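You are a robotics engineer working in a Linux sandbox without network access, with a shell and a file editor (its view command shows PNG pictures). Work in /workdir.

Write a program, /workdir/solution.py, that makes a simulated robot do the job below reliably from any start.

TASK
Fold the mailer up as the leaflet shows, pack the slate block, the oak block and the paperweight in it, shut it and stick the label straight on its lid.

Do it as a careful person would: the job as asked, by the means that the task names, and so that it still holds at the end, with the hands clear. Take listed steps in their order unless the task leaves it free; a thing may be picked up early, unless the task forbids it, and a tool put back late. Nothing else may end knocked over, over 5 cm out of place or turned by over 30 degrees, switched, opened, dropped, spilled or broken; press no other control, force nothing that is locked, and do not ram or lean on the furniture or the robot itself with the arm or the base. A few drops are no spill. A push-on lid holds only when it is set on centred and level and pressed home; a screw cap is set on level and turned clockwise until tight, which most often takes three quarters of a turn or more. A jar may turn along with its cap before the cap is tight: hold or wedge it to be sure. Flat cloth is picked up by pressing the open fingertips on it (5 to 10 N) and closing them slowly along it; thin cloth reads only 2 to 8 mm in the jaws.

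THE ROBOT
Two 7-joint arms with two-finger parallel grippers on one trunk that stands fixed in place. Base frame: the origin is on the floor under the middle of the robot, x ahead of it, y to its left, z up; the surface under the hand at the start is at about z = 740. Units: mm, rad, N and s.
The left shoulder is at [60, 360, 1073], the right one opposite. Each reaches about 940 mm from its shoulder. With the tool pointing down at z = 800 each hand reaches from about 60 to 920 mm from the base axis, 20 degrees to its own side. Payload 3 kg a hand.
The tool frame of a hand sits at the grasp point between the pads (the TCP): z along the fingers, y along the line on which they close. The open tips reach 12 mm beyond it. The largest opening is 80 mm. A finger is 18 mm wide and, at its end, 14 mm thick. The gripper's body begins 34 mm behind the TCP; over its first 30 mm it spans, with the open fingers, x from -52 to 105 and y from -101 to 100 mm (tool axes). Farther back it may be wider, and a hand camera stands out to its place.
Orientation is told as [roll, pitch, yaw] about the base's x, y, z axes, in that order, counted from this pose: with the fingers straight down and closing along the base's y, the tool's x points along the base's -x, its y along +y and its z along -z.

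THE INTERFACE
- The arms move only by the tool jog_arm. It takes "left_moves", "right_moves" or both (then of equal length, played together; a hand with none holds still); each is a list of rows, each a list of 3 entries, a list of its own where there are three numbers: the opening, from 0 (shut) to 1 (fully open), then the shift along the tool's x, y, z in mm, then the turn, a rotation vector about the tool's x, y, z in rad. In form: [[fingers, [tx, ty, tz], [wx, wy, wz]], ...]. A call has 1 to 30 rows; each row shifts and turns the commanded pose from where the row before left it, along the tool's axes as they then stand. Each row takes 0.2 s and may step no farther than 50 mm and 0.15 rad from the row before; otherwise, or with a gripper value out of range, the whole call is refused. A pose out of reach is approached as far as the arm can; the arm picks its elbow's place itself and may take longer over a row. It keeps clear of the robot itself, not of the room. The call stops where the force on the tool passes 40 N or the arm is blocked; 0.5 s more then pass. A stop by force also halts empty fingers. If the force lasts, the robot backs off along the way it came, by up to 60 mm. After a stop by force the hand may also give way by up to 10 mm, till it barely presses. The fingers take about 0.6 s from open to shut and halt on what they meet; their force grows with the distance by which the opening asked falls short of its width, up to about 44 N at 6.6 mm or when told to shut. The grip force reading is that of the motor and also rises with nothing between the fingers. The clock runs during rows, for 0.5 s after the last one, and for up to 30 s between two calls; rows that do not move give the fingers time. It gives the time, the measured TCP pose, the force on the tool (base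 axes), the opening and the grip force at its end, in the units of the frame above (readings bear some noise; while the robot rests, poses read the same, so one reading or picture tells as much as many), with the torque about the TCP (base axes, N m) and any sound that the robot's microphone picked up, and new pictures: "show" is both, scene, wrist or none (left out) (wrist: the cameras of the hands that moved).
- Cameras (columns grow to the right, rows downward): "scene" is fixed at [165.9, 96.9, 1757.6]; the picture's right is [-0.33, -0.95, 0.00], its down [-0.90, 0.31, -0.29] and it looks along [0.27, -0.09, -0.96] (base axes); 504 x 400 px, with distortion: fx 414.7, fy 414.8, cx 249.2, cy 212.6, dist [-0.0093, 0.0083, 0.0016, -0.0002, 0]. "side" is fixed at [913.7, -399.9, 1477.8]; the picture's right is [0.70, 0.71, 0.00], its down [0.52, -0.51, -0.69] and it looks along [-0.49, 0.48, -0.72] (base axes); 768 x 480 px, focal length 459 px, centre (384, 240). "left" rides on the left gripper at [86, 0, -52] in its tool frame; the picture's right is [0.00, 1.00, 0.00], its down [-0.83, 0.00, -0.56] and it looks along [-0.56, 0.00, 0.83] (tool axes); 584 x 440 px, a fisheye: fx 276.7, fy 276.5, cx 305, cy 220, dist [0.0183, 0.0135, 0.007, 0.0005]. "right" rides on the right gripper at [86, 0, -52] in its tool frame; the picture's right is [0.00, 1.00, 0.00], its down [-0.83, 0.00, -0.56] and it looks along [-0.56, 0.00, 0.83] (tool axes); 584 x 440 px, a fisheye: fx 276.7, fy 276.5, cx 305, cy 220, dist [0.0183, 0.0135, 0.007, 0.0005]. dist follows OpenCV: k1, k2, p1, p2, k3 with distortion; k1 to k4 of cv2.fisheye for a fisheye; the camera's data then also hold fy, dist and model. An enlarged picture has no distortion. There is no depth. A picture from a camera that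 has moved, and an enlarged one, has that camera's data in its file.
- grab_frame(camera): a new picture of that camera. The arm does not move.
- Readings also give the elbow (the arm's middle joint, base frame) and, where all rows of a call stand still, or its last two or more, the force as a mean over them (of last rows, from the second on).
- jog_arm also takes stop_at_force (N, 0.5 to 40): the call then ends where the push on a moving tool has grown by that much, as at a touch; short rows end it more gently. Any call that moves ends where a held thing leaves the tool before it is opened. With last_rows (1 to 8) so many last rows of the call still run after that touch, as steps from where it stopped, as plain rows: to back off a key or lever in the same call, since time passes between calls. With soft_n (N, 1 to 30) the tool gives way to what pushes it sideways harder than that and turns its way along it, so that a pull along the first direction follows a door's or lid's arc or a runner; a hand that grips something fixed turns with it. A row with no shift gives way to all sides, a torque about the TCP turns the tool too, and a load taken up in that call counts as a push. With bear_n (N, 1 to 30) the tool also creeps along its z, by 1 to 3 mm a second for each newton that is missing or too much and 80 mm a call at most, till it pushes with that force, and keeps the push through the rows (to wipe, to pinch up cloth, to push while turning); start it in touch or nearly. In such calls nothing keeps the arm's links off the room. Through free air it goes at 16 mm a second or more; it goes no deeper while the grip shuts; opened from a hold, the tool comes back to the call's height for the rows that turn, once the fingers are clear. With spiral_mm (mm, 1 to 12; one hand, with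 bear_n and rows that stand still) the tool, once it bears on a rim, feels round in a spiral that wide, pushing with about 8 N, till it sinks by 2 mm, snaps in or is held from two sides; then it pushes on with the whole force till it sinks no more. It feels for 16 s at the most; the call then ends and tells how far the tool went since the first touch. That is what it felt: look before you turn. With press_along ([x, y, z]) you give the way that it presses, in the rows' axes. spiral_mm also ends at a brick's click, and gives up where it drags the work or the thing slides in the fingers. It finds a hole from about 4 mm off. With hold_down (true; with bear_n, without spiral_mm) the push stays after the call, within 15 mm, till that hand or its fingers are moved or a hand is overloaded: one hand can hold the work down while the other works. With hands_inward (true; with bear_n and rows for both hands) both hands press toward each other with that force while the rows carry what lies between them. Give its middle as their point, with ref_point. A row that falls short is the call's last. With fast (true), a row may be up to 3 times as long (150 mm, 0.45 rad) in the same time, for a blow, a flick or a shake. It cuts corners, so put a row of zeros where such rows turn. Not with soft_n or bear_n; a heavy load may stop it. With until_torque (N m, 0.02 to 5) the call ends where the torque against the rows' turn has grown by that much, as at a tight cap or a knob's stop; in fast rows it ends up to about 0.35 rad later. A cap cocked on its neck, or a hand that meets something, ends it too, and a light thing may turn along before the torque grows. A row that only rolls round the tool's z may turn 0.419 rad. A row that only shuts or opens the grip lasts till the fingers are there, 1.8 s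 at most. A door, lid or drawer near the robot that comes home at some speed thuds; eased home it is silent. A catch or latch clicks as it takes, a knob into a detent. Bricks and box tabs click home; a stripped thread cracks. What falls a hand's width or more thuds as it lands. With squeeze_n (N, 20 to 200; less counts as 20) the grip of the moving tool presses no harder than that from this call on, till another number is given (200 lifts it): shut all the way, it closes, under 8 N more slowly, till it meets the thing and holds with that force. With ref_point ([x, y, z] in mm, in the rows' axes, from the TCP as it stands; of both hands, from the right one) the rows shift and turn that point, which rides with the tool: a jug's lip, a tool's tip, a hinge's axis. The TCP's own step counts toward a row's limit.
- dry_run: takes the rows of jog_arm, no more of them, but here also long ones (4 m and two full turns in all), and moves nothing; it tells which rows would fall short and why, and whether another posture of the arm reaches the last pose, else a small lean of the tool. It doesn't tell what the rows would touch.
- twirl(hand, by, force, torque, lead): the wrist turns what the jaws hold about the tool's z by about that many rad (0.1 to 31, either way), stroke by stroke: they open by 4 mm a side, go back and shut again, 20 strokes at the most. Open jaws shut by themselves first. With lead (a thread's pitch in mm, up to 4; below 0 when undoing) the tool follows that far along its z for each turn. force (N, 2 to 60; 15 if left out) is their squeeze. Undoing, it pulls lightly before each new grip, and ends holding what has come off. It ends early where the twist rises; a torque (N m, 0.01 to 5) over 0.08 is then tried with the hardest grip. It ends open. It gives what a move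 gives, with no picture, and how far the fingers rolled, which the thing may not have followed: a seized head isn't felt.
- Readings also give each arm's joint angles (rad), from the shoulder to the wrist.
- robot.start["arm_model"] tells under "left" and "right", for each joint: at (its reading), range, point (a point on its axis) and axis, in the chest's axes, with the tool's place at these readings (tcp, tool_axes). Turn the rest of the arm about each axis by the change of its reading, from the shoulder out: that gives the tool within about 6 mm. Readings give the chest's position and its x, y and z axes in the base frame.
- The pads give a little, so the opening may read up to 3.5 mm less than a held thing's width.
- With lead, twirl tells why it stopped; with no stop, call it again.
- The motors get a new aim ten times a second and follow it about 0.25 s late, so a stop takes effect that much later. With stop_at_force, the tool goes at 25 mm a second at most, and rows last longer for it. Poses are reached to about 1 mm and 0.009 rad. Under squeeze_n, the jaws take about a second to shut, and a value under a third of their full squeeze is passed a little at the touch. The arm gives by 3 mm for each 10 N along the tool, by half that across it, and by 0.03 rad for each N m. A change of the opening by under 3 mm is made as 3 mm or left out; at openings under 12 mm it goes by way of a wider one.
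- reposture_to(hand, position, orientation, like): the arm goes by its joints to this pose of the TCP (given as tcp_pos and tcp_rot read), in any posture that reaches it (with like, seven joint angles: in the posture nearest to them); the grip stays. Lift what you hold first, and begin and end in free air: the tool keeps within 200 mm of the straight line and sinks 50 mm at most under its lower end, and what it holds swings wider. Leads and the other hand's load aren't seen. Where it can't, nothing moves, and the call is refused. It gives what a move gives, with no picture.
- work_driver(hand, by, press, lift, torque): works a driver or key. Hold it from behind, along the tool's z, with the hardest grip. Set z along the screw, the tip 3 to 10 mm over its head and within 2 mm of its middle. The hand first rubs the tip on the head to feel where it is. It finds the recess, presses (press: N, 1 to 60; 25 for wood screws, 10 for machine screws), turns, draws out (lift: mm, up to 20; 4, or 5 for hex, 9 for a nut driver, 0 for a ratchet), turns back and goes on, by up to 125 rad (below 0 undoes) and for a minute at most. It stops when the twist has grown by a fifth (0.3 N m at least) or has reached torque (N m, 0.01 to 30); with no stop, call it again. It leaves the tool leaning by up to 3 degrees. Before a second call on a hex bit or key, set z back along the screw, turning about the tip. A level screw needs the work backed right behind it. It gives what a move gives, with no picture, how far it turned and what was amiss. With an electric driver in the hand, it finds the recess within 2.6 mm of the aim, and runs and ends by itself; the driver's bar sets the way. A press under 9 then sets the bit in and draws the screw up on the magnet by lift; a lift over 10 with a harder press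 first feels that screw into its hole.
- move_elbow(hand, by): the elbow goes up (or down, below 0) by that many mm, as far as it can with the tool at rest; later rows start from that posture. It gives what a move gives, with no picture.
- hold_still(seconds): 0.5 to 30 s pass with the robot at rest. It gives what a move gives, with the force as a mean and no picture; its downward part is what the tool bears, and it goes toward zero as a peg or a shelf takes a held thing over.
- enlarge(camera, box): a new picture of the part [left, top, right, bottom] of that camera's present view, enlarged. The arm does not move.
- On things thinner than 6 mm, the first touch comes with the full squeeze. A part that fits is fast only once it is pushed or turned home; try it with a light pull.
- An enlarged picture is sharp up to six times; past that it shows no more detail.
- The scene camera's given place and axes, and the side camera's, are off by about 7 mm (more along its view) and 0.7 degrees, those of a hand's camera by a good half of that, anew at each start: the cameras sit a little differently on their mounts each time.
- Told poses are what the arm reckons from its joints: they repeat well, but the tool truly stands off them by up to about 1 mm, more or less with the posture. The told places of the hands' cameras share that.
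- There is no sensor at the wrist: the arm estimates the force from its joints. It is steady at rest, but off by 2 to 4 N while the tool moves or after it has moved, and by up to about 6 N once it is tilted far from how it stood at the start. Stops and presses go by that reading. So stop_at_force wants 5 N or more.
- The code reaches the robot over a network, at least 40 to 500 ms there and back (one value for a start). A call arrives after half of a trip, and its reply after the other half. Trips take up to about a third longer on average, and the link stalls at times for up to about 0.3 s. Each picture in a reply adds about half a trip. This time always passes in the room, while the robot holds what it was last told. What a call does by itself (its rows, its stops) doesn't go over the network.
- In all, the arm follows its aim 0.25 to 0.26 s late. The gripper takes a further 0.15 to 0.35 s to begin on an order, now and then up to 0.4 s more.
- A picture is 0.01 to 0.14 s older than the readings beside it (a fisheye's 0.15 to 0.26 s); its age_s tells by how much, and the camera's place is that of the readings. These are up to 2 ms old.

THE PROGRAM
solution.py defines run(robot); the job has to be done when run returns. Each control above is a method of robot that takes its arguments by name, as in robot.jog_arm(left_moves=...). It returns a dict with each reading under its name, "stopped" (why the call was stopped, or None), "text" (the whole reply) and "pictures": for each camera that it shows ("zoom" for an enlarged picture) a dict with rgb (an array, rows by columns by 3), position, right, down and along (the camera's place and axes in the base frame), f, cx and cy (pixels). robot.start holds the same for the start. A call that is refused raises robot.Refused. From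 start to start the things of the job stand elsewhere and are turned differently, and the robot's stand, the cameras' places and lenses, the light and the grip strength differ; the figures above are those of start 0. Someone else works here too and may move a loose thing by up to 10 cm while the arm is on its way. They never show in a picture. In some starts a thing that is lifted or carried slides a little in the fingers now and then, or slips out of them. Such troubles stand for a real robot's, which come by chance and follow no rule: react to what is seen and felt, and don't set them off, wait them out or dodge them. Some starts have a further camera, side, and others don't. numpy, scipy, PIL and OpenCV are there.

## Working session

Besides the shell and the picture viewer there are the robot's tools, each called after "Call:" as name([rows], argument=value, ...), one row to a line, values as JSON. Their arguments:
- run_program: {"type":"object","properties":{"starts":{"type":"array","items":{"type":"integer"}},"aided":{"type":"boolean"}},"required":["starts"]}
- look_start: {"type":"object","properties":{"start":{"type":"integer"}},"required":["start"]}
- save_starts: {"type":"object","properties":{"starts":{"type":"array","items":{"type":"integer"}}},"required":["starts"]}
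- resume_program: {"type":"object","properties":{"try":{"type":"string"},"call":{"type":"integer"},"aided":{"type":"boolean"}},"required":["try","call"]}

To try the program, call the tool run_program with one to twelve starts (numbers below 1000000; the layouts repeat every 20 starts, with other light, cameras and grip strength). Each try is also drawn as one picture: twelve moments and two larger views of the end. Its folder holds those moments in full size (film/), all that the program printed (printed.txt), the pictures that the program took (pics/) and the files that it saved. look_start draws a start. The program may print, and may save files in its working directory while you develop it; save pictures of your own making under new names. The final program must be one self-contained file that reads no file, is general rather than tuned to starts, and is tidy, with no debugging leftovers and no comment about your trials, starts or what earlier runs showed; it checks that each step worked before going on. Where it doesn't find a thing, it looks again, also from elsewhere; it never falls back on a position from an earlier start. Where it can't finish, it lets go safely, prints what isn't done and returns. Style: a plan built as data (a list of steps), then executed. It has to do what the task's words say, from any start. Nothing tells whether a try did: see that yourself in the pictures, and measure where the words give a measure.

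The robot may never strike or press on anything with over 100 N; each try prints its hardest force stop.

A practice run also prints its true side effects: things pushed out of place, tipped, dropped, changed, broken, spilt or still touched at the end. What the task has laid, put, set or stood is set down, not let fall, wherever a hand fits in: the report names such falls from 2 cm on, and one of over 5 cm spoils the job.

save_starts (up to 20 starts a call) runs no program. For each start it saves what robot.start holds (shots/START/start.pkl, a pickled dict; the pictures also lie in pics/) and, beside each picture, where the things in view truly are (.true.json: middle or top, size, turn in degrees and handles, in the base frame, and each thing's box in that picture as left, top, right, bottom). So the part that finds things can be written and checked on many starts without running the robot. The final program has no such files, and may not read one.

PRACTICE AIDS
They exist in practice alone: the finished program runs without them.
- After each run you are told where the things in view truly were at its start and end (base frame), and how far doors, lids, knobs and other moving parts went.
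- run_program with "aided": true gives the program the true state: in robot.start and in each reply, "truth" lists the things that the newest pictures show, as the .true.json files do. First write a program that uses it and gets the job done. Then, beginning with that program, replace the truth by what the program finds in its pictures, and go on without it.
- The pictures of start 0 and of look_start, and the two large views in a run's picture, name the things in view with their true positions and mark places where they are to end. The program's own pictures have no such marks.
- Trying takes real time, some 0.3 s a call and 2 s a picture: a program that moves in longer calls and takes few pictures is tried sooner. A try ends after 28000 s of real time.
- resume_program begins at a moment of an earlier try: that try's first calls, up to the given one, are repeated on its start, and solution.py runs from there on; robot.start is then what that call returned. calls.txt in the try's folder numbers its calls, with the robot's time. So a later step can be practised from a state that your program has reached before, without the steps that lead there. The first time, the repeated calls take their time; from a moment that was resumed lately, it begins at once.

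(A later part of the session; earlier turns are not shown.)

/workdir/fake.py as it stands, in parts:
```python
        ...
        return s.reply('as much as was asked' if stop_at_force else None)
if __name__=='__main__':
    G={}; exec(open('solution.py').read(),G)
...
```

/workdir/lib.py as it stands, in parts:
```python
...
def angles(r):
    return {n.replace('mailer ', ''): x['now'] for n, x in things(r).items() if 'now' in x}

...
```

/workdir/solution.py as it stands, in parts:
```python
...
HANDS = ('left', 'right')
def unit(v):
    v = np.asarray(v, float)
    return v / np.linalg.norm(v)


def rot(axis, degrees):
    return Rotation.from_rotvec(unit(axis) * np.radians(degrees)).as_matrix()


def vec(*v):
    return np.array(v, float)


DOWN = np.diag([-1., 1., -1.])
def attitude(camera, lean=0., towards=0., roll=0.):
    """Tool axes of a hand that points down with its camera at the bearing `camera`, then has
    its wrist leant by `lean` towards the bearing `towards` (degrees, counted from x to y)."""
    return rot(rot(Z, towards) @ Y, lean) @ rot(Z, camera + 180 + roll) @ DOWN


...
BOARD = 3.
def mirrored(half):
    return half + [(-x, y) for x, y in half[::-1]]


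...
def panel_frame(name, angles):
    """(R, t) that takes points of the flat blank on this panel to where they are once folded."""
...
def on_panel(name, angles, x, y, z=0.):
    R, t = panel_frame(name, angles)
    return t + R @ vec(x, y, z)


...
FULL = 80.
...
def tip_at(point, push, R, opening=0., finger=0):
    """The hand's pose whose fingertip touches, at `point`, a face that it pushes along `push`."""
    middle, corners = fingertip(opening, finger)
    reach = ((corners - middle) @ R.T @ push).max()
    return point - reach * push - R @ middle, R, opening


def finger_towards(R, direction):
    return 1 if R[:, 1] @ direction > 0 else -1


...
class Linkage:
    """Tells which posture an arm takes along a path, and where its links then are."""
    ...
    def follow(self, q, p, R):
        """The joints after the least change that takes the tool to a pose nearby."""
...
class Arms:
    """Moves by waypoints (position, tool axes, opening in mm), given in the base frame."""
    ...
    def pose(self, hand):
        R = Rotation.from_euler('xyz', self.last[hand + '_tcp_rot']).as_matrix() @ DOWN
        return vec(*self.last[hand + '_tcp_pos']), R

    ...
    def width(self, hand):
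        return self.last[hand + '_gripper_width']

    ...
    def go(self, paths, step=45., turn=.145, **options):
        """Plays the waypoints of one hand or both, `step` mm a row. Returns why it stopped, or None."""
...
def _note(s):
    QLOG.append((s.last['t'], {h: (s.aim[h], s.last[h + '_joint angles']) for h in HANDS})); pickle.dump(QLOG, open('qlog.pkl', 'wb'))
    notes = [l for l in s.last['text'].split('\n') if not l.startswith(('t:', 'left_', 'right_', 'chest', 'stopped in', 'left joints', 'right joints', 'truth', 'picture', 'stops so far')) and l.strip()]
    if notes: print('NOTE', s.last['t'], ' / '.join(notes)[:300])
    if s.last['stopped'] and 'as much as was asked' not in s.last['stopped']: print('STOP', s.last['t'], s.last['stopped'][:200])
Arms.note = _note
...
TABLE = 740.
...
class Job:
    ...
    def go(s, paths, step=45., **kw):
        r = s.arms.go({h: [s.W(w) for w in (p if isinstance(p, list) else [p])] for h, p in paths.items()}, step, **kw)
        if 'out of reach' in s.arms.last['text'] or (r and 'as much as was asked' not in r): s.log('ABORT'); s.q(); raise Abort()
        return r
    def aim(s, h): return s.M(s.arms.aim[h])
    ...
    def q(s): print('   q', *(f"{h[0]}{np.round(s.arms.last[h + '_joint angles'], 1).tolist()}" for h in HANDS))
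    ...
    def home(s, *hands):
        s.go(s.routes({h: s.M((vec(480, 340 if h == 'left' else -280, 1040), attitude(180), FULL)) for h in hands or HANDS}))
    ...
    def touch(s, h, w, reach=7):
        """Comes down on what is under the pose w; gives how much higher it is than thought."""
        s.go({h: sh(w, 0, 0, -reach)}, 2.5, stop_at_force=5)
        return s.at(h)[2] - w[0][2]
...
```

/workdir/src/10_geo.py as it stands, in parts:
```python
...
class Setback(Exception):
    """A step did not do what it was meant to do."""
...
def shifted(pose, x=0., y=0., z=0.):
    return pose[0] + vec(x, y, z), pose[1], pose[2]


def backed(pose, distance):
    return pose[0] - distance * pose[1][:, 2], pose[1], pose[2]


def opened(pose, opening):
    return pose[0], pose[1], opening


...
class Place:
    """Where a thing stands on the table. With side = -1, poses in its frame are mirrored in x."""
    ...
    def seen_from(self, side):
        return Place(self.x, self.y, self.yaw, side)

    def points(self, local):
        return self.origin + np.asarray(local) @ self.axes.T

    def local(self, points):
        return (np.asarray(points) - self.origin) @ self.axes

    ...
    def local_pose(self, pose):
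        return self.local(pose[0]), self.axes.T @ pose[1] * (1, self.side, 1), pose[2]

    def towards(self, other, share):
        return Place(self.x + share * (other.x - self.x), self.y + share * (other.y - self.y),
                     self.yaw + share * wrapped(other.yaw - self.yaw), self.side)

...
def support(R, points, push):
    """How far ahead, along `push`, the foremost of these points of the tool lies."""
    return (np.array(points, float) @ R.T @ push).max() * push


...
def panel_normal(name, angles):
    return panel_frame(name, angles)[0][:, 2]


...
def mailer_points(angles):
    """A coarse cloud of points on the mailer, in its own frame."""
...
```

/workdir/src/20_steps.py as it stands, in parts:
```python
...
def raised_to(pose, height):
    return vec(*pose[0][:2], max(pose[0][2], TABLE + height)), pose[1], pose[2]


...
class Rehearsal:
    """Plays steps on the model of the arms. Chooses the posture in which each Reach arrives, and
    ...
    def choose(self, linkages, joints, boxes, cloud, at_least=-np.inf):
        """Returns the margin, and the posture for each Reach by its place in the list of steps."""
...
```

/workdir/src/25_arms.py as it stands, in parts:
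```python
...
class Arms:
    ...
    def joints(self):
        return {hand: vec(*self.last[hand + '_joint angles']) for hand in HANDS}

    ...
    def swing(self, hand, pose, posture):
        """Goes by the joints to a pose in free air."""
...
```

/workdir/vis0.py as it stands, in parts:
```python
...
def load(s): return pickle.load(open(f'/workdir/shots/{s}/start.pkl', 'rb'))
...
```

```bash
cd /workdir && cat > src/40_folds.py <<'EOF'
# ================================================================ plans for folding
# Each is written for the working hand at the mailer's +x end; the other end is its mirror image.

LOW, HIGH = 150., 300.          # heights for crossing over the flat blank and over the upright lid


def grip(hand, pose, least=.8, most=6.):
    """Shuts the jaws and makes sure that something of the right thickness is in them."""
    def check(job):
        if not least <= job.arms.width(hand) <= most:
            raise Setback(f'the {hand} jaws shut to {job.arms.width(hand):.0f} mm')
    return [move(hand, opened(pose, 0), 10, squeeze_n=200), Call(check)]


def bear_down(hand, pose, force):
    return [Touch(hand, pose), Press(hand, force)]


def let_up(hand, pose):
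    return move(hand, shifted(pose, z=14), 4)


# ---------------------------------------------------------------- the front wall

def floor_hold(x, turn):
    return tip_at(vec(x, 28, BOARD), -Z, attitude(turn - 90, 33, turn + 90), FULL)


def loosen_front(angles, holder, worker, turn, force=12.):
    """Lifts the front wall's edge off the table by the friction of a pad's corner, till the crease gives."""
    R = attitude(-65)
    corner = R @ vec(np.sign(R[1, 0]) * 8.6, finger_towards(R, -Y) * FULL / 2, 12)

    def edge(wall, overlap, z=.4):
        return on_panel('front', {'front': wall}, 78, FRONT_EDGE + overlap) - corner + z * Z, R, FULL

    def bear_on_edge(job):
        before = job.push(worker)
        job.move({worker: [edge(0, 6)]}, 1.5)
        job.offset[worker] += np.clip((force - (job.push(worker) - before) @ Y) / 1.3, -1, 10) * Y

    hold = floor_hold(30, turn)
    return [Reach(holder, shifted(hold, z=7), LOW), Reach(worker, edge(0, -10, 7), LOW),
            Touch(worker, edge(0, -10, 0)), move(worker, edge(0, -10, 3), 10), *bear_down(holder, hold, 24),
            move(worker, [edge(0, -8), edge(0, -3)], 3), Call(bear_on_edge), move(worker, edge(0, 6), 1.5),
            move(worker, [edge(wall, 6) for wall in (8, 12, 20, 24, 28, 32, 36, 40)], 3),
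            move(worker, [edge(30, 4), edge(20, 2), edge(14, -3), edge(14, -20), edge(14, -20, 30)], 4),
            let_up(holder, hold)]


def raise_front(angles, holder, worker, turn, skew):
    """Gets a fingertip under the loosened wall and folds it far enough over that it springs back upright."""
    def behind(wall, overlap=None):
        R = attitude(skew * np.interp(wall, [90, 141], [25, 12]) - 90, 8, -90)
        frame = panel_frame('front', {'front': wall})[0]
        edge = on_panel('front', {'front': wall}, 80 if skew > 0 else np.interp(wall, [40, 100], [35, 72]), FRONT_EDGE)
        overlap = np.interp(wall, [30, 70, 90], [6, 4, 1.5]) if overlap is None else overlap
        depth, push, finger = np.interp(wall, [8, 14, 40, 80], [5, 8, 8, 12]), frame[:, 2], finger_towards(R, -X)
        if R[:, 2] @ push >= 0:
            return tip_at(edge + depth * frame[:, 1] + overlap * push, push, R, FULL, finger)
        across = unit(np.cross(R[:, 2], np.cross(-frame[:, 1], push)))
        return tip_at(edge + depth * R[:, 2] + overlap * across, across, R, FULL, finger)

    hold = floor_hold(-40, turn)
    return [Reach(holder, shifted(hold, z=7), LOW), Reach(worker, shifted(behind(8, -10), z=6), LOW),
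            *bear_down(holder, hold, 20), move(worker, [behind(8, -10), behind(8)], 3),
            move(worker, [behind(wall) for wall in (14, 22, 30)], 4), move(worker, [behind(wall) for wall in (40, 50, 60)], 6),
            move(worker, [behind(wall) for wall in range(70, 131, 10)], 10), move(worker, behind(141), 4), Wait(8),
            move(worker, [behind(wall) for wall in range(125, 64, -15)]
                 + [shifted(behind(65), y=-10), shifted(behind(65), y=-10, z=60)], 14),
            let_up(holder, hold)]


def front_pinch(angles, x=-52, lean=25, depth=18):
    """The jaws astride the front wall, clear of the work at the +x end."""
    return (on_panel('front', angles, x, FRONT_EDGE + depth, BOARD / 2),
            rot(X, 90 - angles['front']) @ attitude(180, lean, 180), 50)


def take_front(hand, pinch, height):
    before = shifted(pinch, y=-15)
    return [Reach(hand, backed(before, 50), height), move(hand, [before, pinch], 15), *grip(hand, pinch)]


def leave_front(hand, pinch):
    before = shifted(pinch, y=-15)
    return [move(hand, pinch, 10), move(hand, [before, backed(before, 55)], 20)]


def tilted(pinch, angle, lift):
    """The pinch that tips the whole mailer up about the foot of its front wall."""
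    foot, turn = vec(0, -51.5, BOARD / 2), rot(X, angle)
    return foot + turn @ (pinch[0] - foot) + lift * Z, turn @ pinch[1], 0


def slide(angles, hand, start, goal):
    """Draws the mailer over the table by its front wall."""
    pinch = front_pinch(angles)
    held = shifted(opened(pinch, 0), z=2)
    way = [start.local_pose(start.towards(goal, share).pose(held)) for share in np.linspace(0, 1, 9)]
    return [*take_front(hand, pinch, HIGH if angles.get('back', 0) > 20 else LOW), move(hand, way, 15, turn=.07),
            Within(goal), move(hand, opened(pinch, 0), 4), *leave_front(hand, pinch)]


# ---------------------------------------------------------------- the back wall

def raise_back(angles, holder, worker):
    """Tips the blank up to get a finger under the tuck, then swings the back wall over by that long lever."""
    def lever(wall, bend=1., out=0):
        R = attitude(-90, np.interp(wall, [15, 60, 120], [56, 50, 40]), 0)
        chain, finger = {'back': wall, 'lid': 10 * bend, 'tuck': 2 * bend}, finger_towards(R, X)
        edge = on_panel('tuck', chain, 77.5 + out - np.interp(wall, [60, 110], [0, 6]), np.interp(wall, [30, 70, 120], [245, 258, 250]))
        corners = list(product((-8.7, 8.7), (0, finger * 14), (0, 22)))
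        return edge - support(R, corners, panel_normal('tuck', chain)) - R @ vec(0, finger * FULL / 2, -10), R, FULL

    pinch = front_pinch(angles, -30, 0, 20)
    on_floor = tip_at(vec(-45, 0, BOARD), -Z, attitude(-90, 14, 90), 50)
    on_flap = tip_at(vec(-175, 0, BOARD), -Z, attitude(180, 20, 180), 66)
    return [*take_front(holder, pinch, LOW), move(holder, [tilted(pinch, 5, 30), tilted(pinch, 42, 40)], 15, turn=.1),
            Reach(worker, lever(13, 0, 55), 170), move(worker, lever(13, 0), 15),
            move(holder, [tilted(pinch, 25, 25), tilted(pinch, 0, 0)], 15, turn=.1), *leave_front(holder, pinch),
            Reach(holder, shifted(on_floor, z=25), 130), move(holder, shifted(on_floor, z=7), 6), *bear_down(holder, on_floor, 16),
            move(worker, [lever(wall) for wall in (10, 16, 25, 35, 45, 55, 66)], 18),
            move(worker, [lever(50, .6), lever(38, .3), lever(28, .1)], 25), let_up(holder, on_floor),
            Reach(holder, shifted(on_flap, z=7), 130), *bear_down(holder, on_flap, 18),
            move(worker, [lever(wall, min(1, (wall - 20) / 40)) for wall in range(40, 131, 10)], 18),
            move(worker, lever(139), 8), Wait(8),
            move(worker, [lever(wall, (wall - 75) / 60) for wall in range(130, 70, -10)] + [lever(70, 0), lever(70, 0, 70)], 25),
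            let_up(holder, on_flap)]


# ---------------------------------------------------------------- the side walls

def fold_ears(angles, holder, worker):
    """Hooks each ear part of the way in, then folds both over so that they spring back square."""
    def between(x, y, opening, turn=0):
        R = attitude(180 + turn, 54, turn)
        return vec(x, y, 18) - 12 * R[:, 2], R, opening

    def hook(end, ear, radius, opening=0, turn=0):
        R, cos, sin = between(0, 0, 0, turn)[1], np.cos(np.radians(ear)), np.sin(np.radians(ear))
        point = vec(90 + radius * cos + 1.5 * sin, end * (52 - radius * sin + 1.5 * cos), 18)
        return tip_at(point, vec(-sin, -end * cos, 0), R, opening, finger_towards(R, end * Y) if opening else 0)

    def back(ear, radius):
        return hook(1, ear, radius, np.interp(ear, [0, 30, 50, 70], [66, 52, 36, 30]), np.interp(ear, [30, 90], [0, 22]))

    def front(ear, radius):
        return hook(-1, ear, radius)

    pinch = front_pinch(angles)
    return [*take_front(holder, pinch, HIGH), Reach(worker, shifted(between(163, 27, 72), z=10), HIGH),
            move(worker, between(118, 27, 72), 15),
            move(worker, [back(*at) for at in ((0, 26), (30, 28), (50, 32), (70, 35), (92, 34))], 8),
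            move(worker, [back(65, 37), back(40, 38), shifted(back(35, 38), x=40)], 15),
            move(worker, [shifted(front(0, 26), 45, -20), shifted(front(0, 26), y=-20)], 25),
            move(worker, [front(*at) for at in ((0, 26), (30, 28), (50, 30), (70, 32), (90, 30))], 8),
            move(worker, [front(65, 32), front(38, 34), shifted(front(35, 34), x=35)], 15),
            move(worker, between(150, 2, 70), 20),
            *[move(worker, between(x, 0, opening), 8)
              for x, opening in ((118, 70), (112, 50), (100, 30), (85, 20), (72, 20), (72, 40), (69, 56))],
            Wait(8), move(worker, between(72, 0, 20), 10), move(worker, [between(135, 0, 20), shifted(between(175, 0, 20), z=60)], 15),
            *leave_front(holder, pinch)]


def side_angles(outer, rolled):
    rim = min(.55 * rolled, 90)
    return {('outer', 1): outer, ('rim', 1): rim, ('inner', 1): rolled - rim}


def raise_side(angles, holder, worker):
    """Lifts the mailer to get a pad under the side flap's end, and creases the outer wall upward."""
    def under(outer, bend=1., out=0):
        R, flap = attitude(-90, np.interp(outer, [30, 80], [40, 22]), 0), side_angles(outer, 14 * bend)
        edge = on_panel(('inner', 1), flap, FLAP_EDGE, -20) + out * X
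        return (edge - support(R, [(0, 0, 0), (0, 0, 18)], panel_normal(('inner', 1), flap))
                - R @ vec(0, finger_towards(R, X) * FULL / 2, -6), R, FULL)

    pinch = front_pinch(angles)
    return [*take_front(holder, pinch, HIGH), move(holder, tilted(pinch, 20, 40), 25),
            Reach(worker, under(10, 0, 40), HIGH), move(worker, under(10, 0), 15), move(holder, opened(pinch, 0), 10, turn=.07),
            move(worker, [under(12, .5)] + [under(outer) for outer in (18, 30, 45, 60, 80)], 12),
            move(worker, [under(60, .6), under(40, 0), under(30, 0), under(30, 0, 35), shifted(under(30, 0, 35), z=50)], 20),
            *leave_front(holder, pinch)]


def roll_side(angles, holder, worker):
    """Rolls the inner wall over the ears and presses its tab home. Until one side is locked the back wall
    leans outward, so the holding hand then keeps it upright by the tuck."""
    def rolling(outer, rolled):
        R, flap = attitude(-90, np.interp(rolled, [0, 90, 135], [20, 12, 0]), 0), side_angles(outer, rolled)
        push, finger = panel_normal(('inner', 1), flap), finger_towards(R, -X)
        if rolled < 20:
            return (on_panel(('inner', 1), flap, FLAP_EDGE, -22) - support(R, [(0, 0, 0), (0, -finger * 5.5, 22)], push)
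                    - R @ vec(0, finger * 45.5, -10), R, 52)
        return tip_at(on_panel(('inner', 1), flap, 167.1 + np.interp(rolled, [20, 90, 135], [43, 47, 56]), -22), push, R, 52, finger)

    def astride(opening, z=41):
        return vec(min(95.5 - opening / 2, 90), -22, z), attitude(-90), opening

    def by_tuck(wall, opening=0, forward=0):
        return on_panel('tuck', {'back': wall}, -45, TUCK_EDGE - 20, BOARD / 2), rot(X, wall - 90 + forward) @ attitude(180), opening

    if angles['back'] < 85:
        pinch, upright = by_tuck(angles['back'], 70, min(14, 90 - angles['back'])), shifted(by_tuck(93), z=-1)
        hold = [Reach(holder, backed(pinch, 40), HIGH), move(holder, pinch, 15), *grip(holder, pinch),
                move(holder, [by_tuck(wall) for wall in np.linspace(angles['back'], 85, 3)[1:]] + [upright], 10)]
        let_go = [move(holder, opened(upright, 40), 10), move(holder, backed(opened(upright, 40), 50), 20)]
    else:
        hold, let_go = take_front(holder, front_pinch(angles), HIGH), leave_front(holder, front_pinch(angles))
    return [*hold, Reach(worker, shifted(rolling(38, 0), x=20), HIGH),
            move(worker, [rolling(*at) for at in ((38, 0), (50, 6), (70, 12), (90, 15), (90, 30), (90, 50))], 10),
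            move(worker, [rolling(90, rolled) for rolled in (70, 90, 110, 128)], 8),
            move(worker, [astride(opening) for opening in (52, 52, 42, 42, 32, 32, 22, 22)], 5),
            move(worker, [astride(0, 39)] * 4, 5, squeeze_n=200), move(worker, astride(0, 29), 2),
            move(worker, opened(astride(0, 29), 24), 2), move(worker, opened(astride(0, 26), 24), 1),
            move(worker, opened(astride(0, 106), 24), 15), *let_go]


# ---------------------------------------------------------------- the lid
# Nothing latches the lid: the spring of its wings and its tuck holds it, so these are creased no further than need be.

def lid_angles(lid, tuck=0, wing=0):
    return {'back': 90, 'lid': lid, 'tuck': tuck, ('wing', 1): wing}


def tuck_pinch(lid, tuck, opening=0, ahead=0):
    return (on_panel('tuck', lid_angles(lid, tuck), -52, TUCK_EDGE - 22, BOARD / 2),
            rot(X, lid + tuck + ahead) @ attitude(180, 18, 180), opening)


def take_tuck(hand, angles):
    pinch = tuck_pinch(angles.get('lid', 0), angles.get('tuck', 0), 44, -min(10, angles.get('tuck', 0)))
    return [Reach(hand, backed(pinch, 45), HIGH), move(hand, pinch, 15), *grip(hand, pinch)]


def leave_tuck(hand, lid, tuck):
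    pinch = tuck_pinch(lid, tuck, 44, -10)
    return [move(hand, opened(pinch, 0), 12, turn=.1), move(hand, pinch, 10), move(hand, backed(pinch, 50), 20)]


def crease_tuck(angles, holder, worker):
    """Here the holding hand is at the +x end."""
    pinch = mirrored(front_pinch(angles))
    return [*take_front(holder, pinch, HIGH), *take_tuck(worker, angles),
            move(worker, [tuck_pinch(lid, tuck, ahead=3) for lid, tuck in ((-3, 12), (-6, 25), (-9, 45), (-11, 65), (-12, 86))], 12, turn=.1),
            Wait(6), *leave_tuck(worker, -2, 52), *leave_front(holder, pinch)]


def crease_lid(angles, worker):
    return [*take_tuck(worker, angles),
            move(worker, [tuck_pinch(lid, tuck) for lid, tuck in ((20, 28), (35, 22), (50, 20), (62, 20))], 12, turn=.1),
            Wait(8), move(worker, tuck_pinch(48, 30), 12, turn=.1), *leave_tuck(worker, 36, 42)]


def on_wing(wing, lid):
    R, bent = rot(X, .7 * lid) @ attitude(-90, 32, 0), lid_angles(lid, wing=wing)
    return tip_at(on_panel(('wing', 1), bent, 127, 177), panel_normal(('wing', 1), bent), R, FULL, finger_towards(R, -X))


def crease_wing(angles, holder, worker):
    lid = 14
    return [*take_tuck(holder, angles), move(holder, tuck_pinch(lid, 22), 12, turn=.1),
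            Reach(worker, shifted(on_wing(-15, lid), 30, 0, 60), HIGH), move(worker, on_wing(-15, lid), 20),
            move(worker, [on_wing(wing, lid) for wing in (0, 20, 40, 60, 80, 92)], 8),
            move(worker, [on_wing(60, lid), on_wing(35, lid), shifted(on_wing(35, lid), 30, 0, 80)], 12),
            *leave_tuck(holder, 28, 42)]


def put_wings_in(angles, holder, worker):
    """Both hands press the wings square and draw the lid down till the side walls have them."""
    def both(poses, speed):
        return Move({worker: poses, holder: [mirrored(pose) for pose in poses]}, speed, {'turn': .06})

    start = shifted(on_wing(25, angles['lid']), 20, 0, 50)
    return [Reach(worker, start, HIGH), Reach(holder, mirrored(start), HIGH), both([on_wing(25, angles['lid'])], 15),
            both([on_wing(*at) for at in ((55, 24), (75, 20), (95, 20), (95, 30), (95, 40), (70, 40))], 6),
            both([shifted(on_wing(70, 40), 25), shifted(on_wing(70, 40), 70, 0, 90)], 15)]


def shut_lid(angles, worker):
    """Rolls the tuck down with one finger and shuts the lid with the other."""
    def on_tuck(lid, tuck, radius, back=0, opening=None):
        R, bent = rot(X, -back) @ attitude(0), lid_angles(lid, tuck)
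        point = on_panel('tuck', bent, 0, LID_EDGE + radius)
        if opening is None:
            hinge, corner = on_panel('lid', bent, 0, 118.3), on_panel('lid', bent, 0, LID_EDGE)
            opening = np.interp(point[2], [hinge[2], corner[2]], [hinge[1], corner[1]]) - point[1]
        return point - R @ vec(0, finger_towards(R, -Y) * opening / 2, 12), R, opening

    def on_lid(lid, spare):
        point = on_panel('lid', lid_angles(lid), 0, LID_EDGE - 48)
        opening = point[1] - on_panel('lid', lid_angles(lid), 0, LID_EDGE, BOARD / 2)[1] + BOARD / 2 + spare
        return point + vec(0, -opening / 2, 12), attitude(0), opening

    start = on_tuck(angles['lid'], min(angles['tuck'] - 8, 60), 48, 15, 78)
    rolling = ((40, 55, 48, 10, 78), (43, 70, 48, 5, 78), (46, 85, 46, 0, 74), (48, 100, 42, 0, 68), (49, 113, 38), (55, 113, 34), (62, 112, 28))
    closing = ((66, 8), (72, 12), (80, 14), (86, 16), (90, 16))
    return [Reach(worker, shifted(start, z=30), HIGH), move(worker, start, 10),
            *[move(worker, [on_tuck(*at)] * 2, 5) for at in rolling], *[move(worker, [on_lid(*at)] * 2, 4) for at in closing],
            move(worker, shifted(on_lid(90, 16), z=-6), 2), Wait(10), move(worker, shifted(on_lid(90, 16), z=6), 3),
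            move(worker, shifted(on_lid(90, 16), z=60), 15)]


EOF
cat > src/60_job.py <<'EOF'
# ================================================================ carrying plans out

class Job:
    def __init__(self, robot):
        self.arms = Arms(robot)
        self.linkages = {hand: Linkage(robot.start, hand) for hand in HANDS}
        self.frame, self.posture = BASE, None
        self.offset, self.tare = ({hand: np.zeros(3) for hand in HANDS} for _ in range(2))

    def execute(self, steps, postures):
        self.frame = BASE
        for index, step in enumerate(steps):
            self.posture = postures.get(index)
            getattr(self, type(step).__name__.lower())(*step)

    def within(self, place):
        self.frame = place

    def reach(self, hand, pose, height):
        goal, now = self.frame.pose(pose), self.arms.aim[hand]
        self.offset[hand] = np.zeros(3)
        if now[0][2] < TABLE + height - 1:
            self.arms.go({hand: [raised_to(now, height)]})
        self.arms.swing(hand, raised_to(goal, height), self.posture)
        if goal[0][2] < TABLE + height - 1 or abs(goal[2] - now[2]) > 1:
            self.arms.go({hand: [raised_to(goal, height), goal]})

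    def move(self, paths, speed, options=()):
        return self.arms.go({hand: [self.frame.pose(shifted(pose, *self.offset[hand])) for pose in path]
                             for hand, path in paths.items()}, speed, **dict(options))

    def push(self, hand):
        return self.arms.push(hand) @ self.frame.axes

    def touch(self, hand, pose):
        self.tare[hand] = self.push(hand)
        if not self.move({hand: [shifted(pose, z=-8)]}, 2.5, {'stop_at_force': 5}):
            raise Setback(f'the {hand} hand felt nothing under it')
        self.offset[hand][2] = self.frame.local(self.arms.pose(hand)[0])[2] - pose[0][2]

    def press(self, hand, force):
        for _ in range(3):
            lack = force - self.push(hand) @ -Z
            if lack > 3:
                self.arms.go({hand: [shifted(self.arms.aim[hand], z=-min(lack / 2.8, 7))]}, 2)

    def wait(self, seconds):
        self.arms.call('hold_still', seconds=seconds)

    def call(self, function):
        function(self)


EOF
cat > tmp/dev2.py <<'EOF'
np.set_printoptions(precision=1, suppress=True, linewidth=200)
import time
EDGE = [250,350,350,350,250,350,350,450,350,200,250,200,350,300,250,250,300,300,400,250]
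def things(r):
    t = r.get('truth') or []
    if isinstance(t, dict): t = t['things']
    return {x['name']: x for x in t}
SHORT = {'left':'l','right':'r','front':'F','back':'B','wall':'','ear':'e','outer':'O','inner':'I','top':'T','lid':'L','wing':'w','tuck':'K','flap':'','mailer':''}
KEY = {'F': 'front', 'B': 'back', 'L': 'lid', 'K': 'tuck'}
for c, s in (('r', 1), ('l', -1)):
    KEY.update({c + 'Fe': ('front ear', s), c + 'Be': ('back ear', s), c + 'O': ('outer', s), c + 'T': ('rim', s), c + 'I': ('inner', s), c + 'Lw': ('wing', s)})
def short(r): return {''.join(SHORT.get(w, w) for w in n.split()): x['now'] for n, x in things(r).items() if 'now' in x and n.startswith('mailer')}
QUIET = set()
def status(job):
    r = job.arms.last; m = things(r).get('mailer', {})
    return (f"t={r['t']:.0f} [{' '.join(f'{k}={v:.0f}' for k, v in sorted(short(r).items()) if abs(v) > 1.5 and k not in QUIET)}] m{np.round(m.get('centre', [0])).astype(int)},{m.get('yaw')},{m.get('tilt')} "
            + ' '.join(f"{h[0]}{np.round(job.push(h)).astype(int)}" for h in HANDS))
_call = Arms.call
CALLS = [0]
def call(self, name, **kw):
    _call(self, name, **kw); CALLS[0] += 1
    notes = [l for l in self.last['text'].split('\n') if not l.startswith(('t:', 'left_', 'right_', 'chest', 'stopped in', 'left joints', 'right joints', 'truth', 'picture', 'stops so far')) and l.strip()]
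    if notes: print('   NOTE', self.last['t'], ' / '.join(notes)[:220])
Arms.call = call
VERBOSE = [False]
def execute(self, steps, postures):
    self.frame = BASE
    for index, step in enumerate(steps):
        self.posture = postures.get(index)
        getattr(self, type(step).__name__.lower())(*step)
        if VERBOSE[0] and isinstance(step, (Move, Wait, Press)): print('  ', index, type(step).__name__[0], status(self))
Job.execute = execute
def mirrored_angles(angles, side): return {(k[0], k[1] * side) if isinstance(k, tuple) else k: v for k, v in angles.items()}
def room(edge, bench):
    return [(BASE, (-500, bench + 890, -800), (2000, 2000, 2000)), (BASE, (edge - 20, -2000, -800), (2000, bench, 125)),
            (BASE, (edge + 380, -2000, 0), (2000, bench - 20, 240)), (BASE, (edge + 500, -150, 0), (2000, 400, 130)), (BASE, (edge + 560, -150, 0), (2000, 400, 280))]
LOOKOUT = {'left': (vec(440, 320, 1060), attitude(150), FULL), 'right': (vec(440, -290, 1060), attitude(215), FULL)}
def do(job, name, build, boxes, sides=(1,), **variant):
    """aided: builds, rehearses and runs one plan"""
    m = things(job.arms.last)['mailer']; job.angles.update({KEY[k]: v for k, v in short(job.arms.last).items()})
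    place = Place(*m['centre'][:2], m['yaw'], sides[0]); t = time.time()
    steps = [Within(place), *build(mirrored_angles(job.angles, place.side), **variant), Within(BASE)]
    steps += [Reach(h, LOOKOUT[h], HIGH) for h in HANDS if h in variant.values()]
    cloud = cKDTree(place.seen_from(1).points(mailer_points(job.angles)))
    margin, postures = Rehearsal(steps, job.arms.aim).choose(job.linkages, job.arms.joints(), boxes, cloud)
    print(name, f'margin {margin:.0f} in {time.time() - t:.1f}s; call {CALLS[0]}')
    job.execute(steps, postures); print(' =', status(job))
def run(robot):
    job = Job(robot) if 'arm_model' in robot.start else None
    if job is None:
        import pickle; robot.start['arm_model'] = pickle.loads(MODEL); job = Job(robot)
    job.angles = {}
    try: main(job)
    except Setback as e: print('SETBACK', e, status(job), job.arms.joints())
EOF
python3 - <<'EOF'
import pickle
m=pickle.load(open('/workdir/shots/8/start.pkl','rb'))['arm_model']
open('/workdir/tmp/dev2.py','a').write('MODEL = %r\n'%pickle.dumps(m))
EOF
cat > exp.sh <<'EOF'
#!/bin/bash
cat /workdir/src/[1-6]*.py /workdir/tmp/dev2.py "$@" > /workdir/solution.py
EOF
cat > tmp/e39.py <<'EOF'
def main(job):
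    VERBOSE[0] = True; B = room(350, -350); QUIET.update('lI lO lT rI rO rT lFe rFe lBe rBe F'.split())
    job.angles = {'front': 89.5, 'back': 89.5, **{(n, s): 90 for n in ('front ear', 'back ear', 'outer', 'rim', 'inner') for s in (1, -1)}}
    do(job, 'tuck', crease_tuck, B, (-1,), holder='left', worker='right')
    do(job, 'lid', crease_lid, B, (-1,), worker='right')
    do(job, 'wing L', crease_wing, B, (-1,), holder='right', worker='left')
    do(job, 'wing R', crease_wing, B, (1,), holder='left', worker='right')
    do(job, 'wings', put_wings_in, B, (1,), holder='left', worker='right')
    do(job, 'shut', shut_lid, B, (1,), worker='right')
EOF
./exp.sh tmp/e39.py
cat > tmp/fake2.py <<'EOF'
"""kinematic stand-in for quick checks of planning"""
import sys, pickle, numpy as np
exec(open('/workdir/solution.py').read())
class Fake:
    class Refused(Exception): pass
    def __init__(s, n, mailer):
        s.start = pickle.load(open(f'/workdir/shots/{n}/start.pkl', 'rb')); s.r = dict(s.start); s.K = {h: Linkage(s.start, h) for h in HANDS}
        s.r['truth'] = s.start['truth'] = [{'name': 'mailer', 'centre': [*mailer[:2], 741], 'yaw': mailer[2], 'tilt': 0}]; s.r['text'] = ''; s.r['stopped'] = None
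    def put(s, h, q, p, R):
        s.r[h + '_joint angles'] = q; s.r[h + '_tcp_pos'] = p; s.r[h + '_tcp_rot'] = Rotation.from_matrix(R @ DOWN).as_euler('xyz')
    def jog_arm(s, **kw):
        s.r['stopped'] = 'as much as was asked' if 'stop_at_force' in kw else None
        for h in HANDS:
            p, R = vec(*s.r[h + '_tcp_pos']), Rotation.from_euler('xyz', s.r[h + '_tcp_rot']).as_matrix() @ DOWN; q = vec(*s.r[h + '_joint angles'])
            for o, d, w in kw.get(h + '_moves', []):
                assert np.linalg.norm(d) <= 50 and np.linalg.norm(w) <= .15
                p = p + R @ d; R = R @ Rotation.from_rotvec(w).as_matrix(); q = s.K[h].follow(q[None], p, R)[0][0]; s.r[h + '_gripper_width'] = max(o * 80, 2); s.r['t'] += .2 / sum(k.endswith('moves') for k in kw)
            s.put(h, q, p, R)
        s.r['t'] += .7; return dict(s.r)
    def reposture_to(s, hand, position, orientation, like):
        s.r['stopped'] = None; s.r['t'] += 3
        s.put(hand, vec(*like), vec(*position), Rotation.from_euler('xyz', orientation).as_matrix() @ DOWN); return dict(s.r)
    def hold_still(s, seconds): s.r['t'] += seconds; return dict(s.r)
if __name__ == '__main__':
    _m = main
    def main(job):
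        class V(list):
            def __setitem__(s, i, v): pass
        globals()['VERBOSE'] = V([False]); _m(job)
    run(Fake(int(sys.argv[1]), list(map(float, sys.argv[2:5]))))
EOF
python3 tmp/fake2.py 8 478 18 -90
```

```text
tuck margin -999 in 0.2s; call 0Traceback (most recent call last):
  File "/workdir/tmp/fake2.py", line 30, in <module>
    run(Fake(int(sys.argv[1]), list(map(float, sys.argv[2:5]))))
    ~~~^^^^^^^^^^^^^^^^^^^^^^^^^^^^^^^^^^^^^^^^^^^^^^^^^^^^^^^^^
  File "<string>", line 906, in run
  File "/workdir/tmp/fake2.py", line 29, in main
    globals()['VERBOSE'] = V([False]); _m(job)
                                       ~~^^^^^
  File "<string>", line 912, in main
  File "<string>", line 900, in do
  File "<string>", line 882, in execute
AttributeError: 'NoneType' object has no attribute 'get'
```

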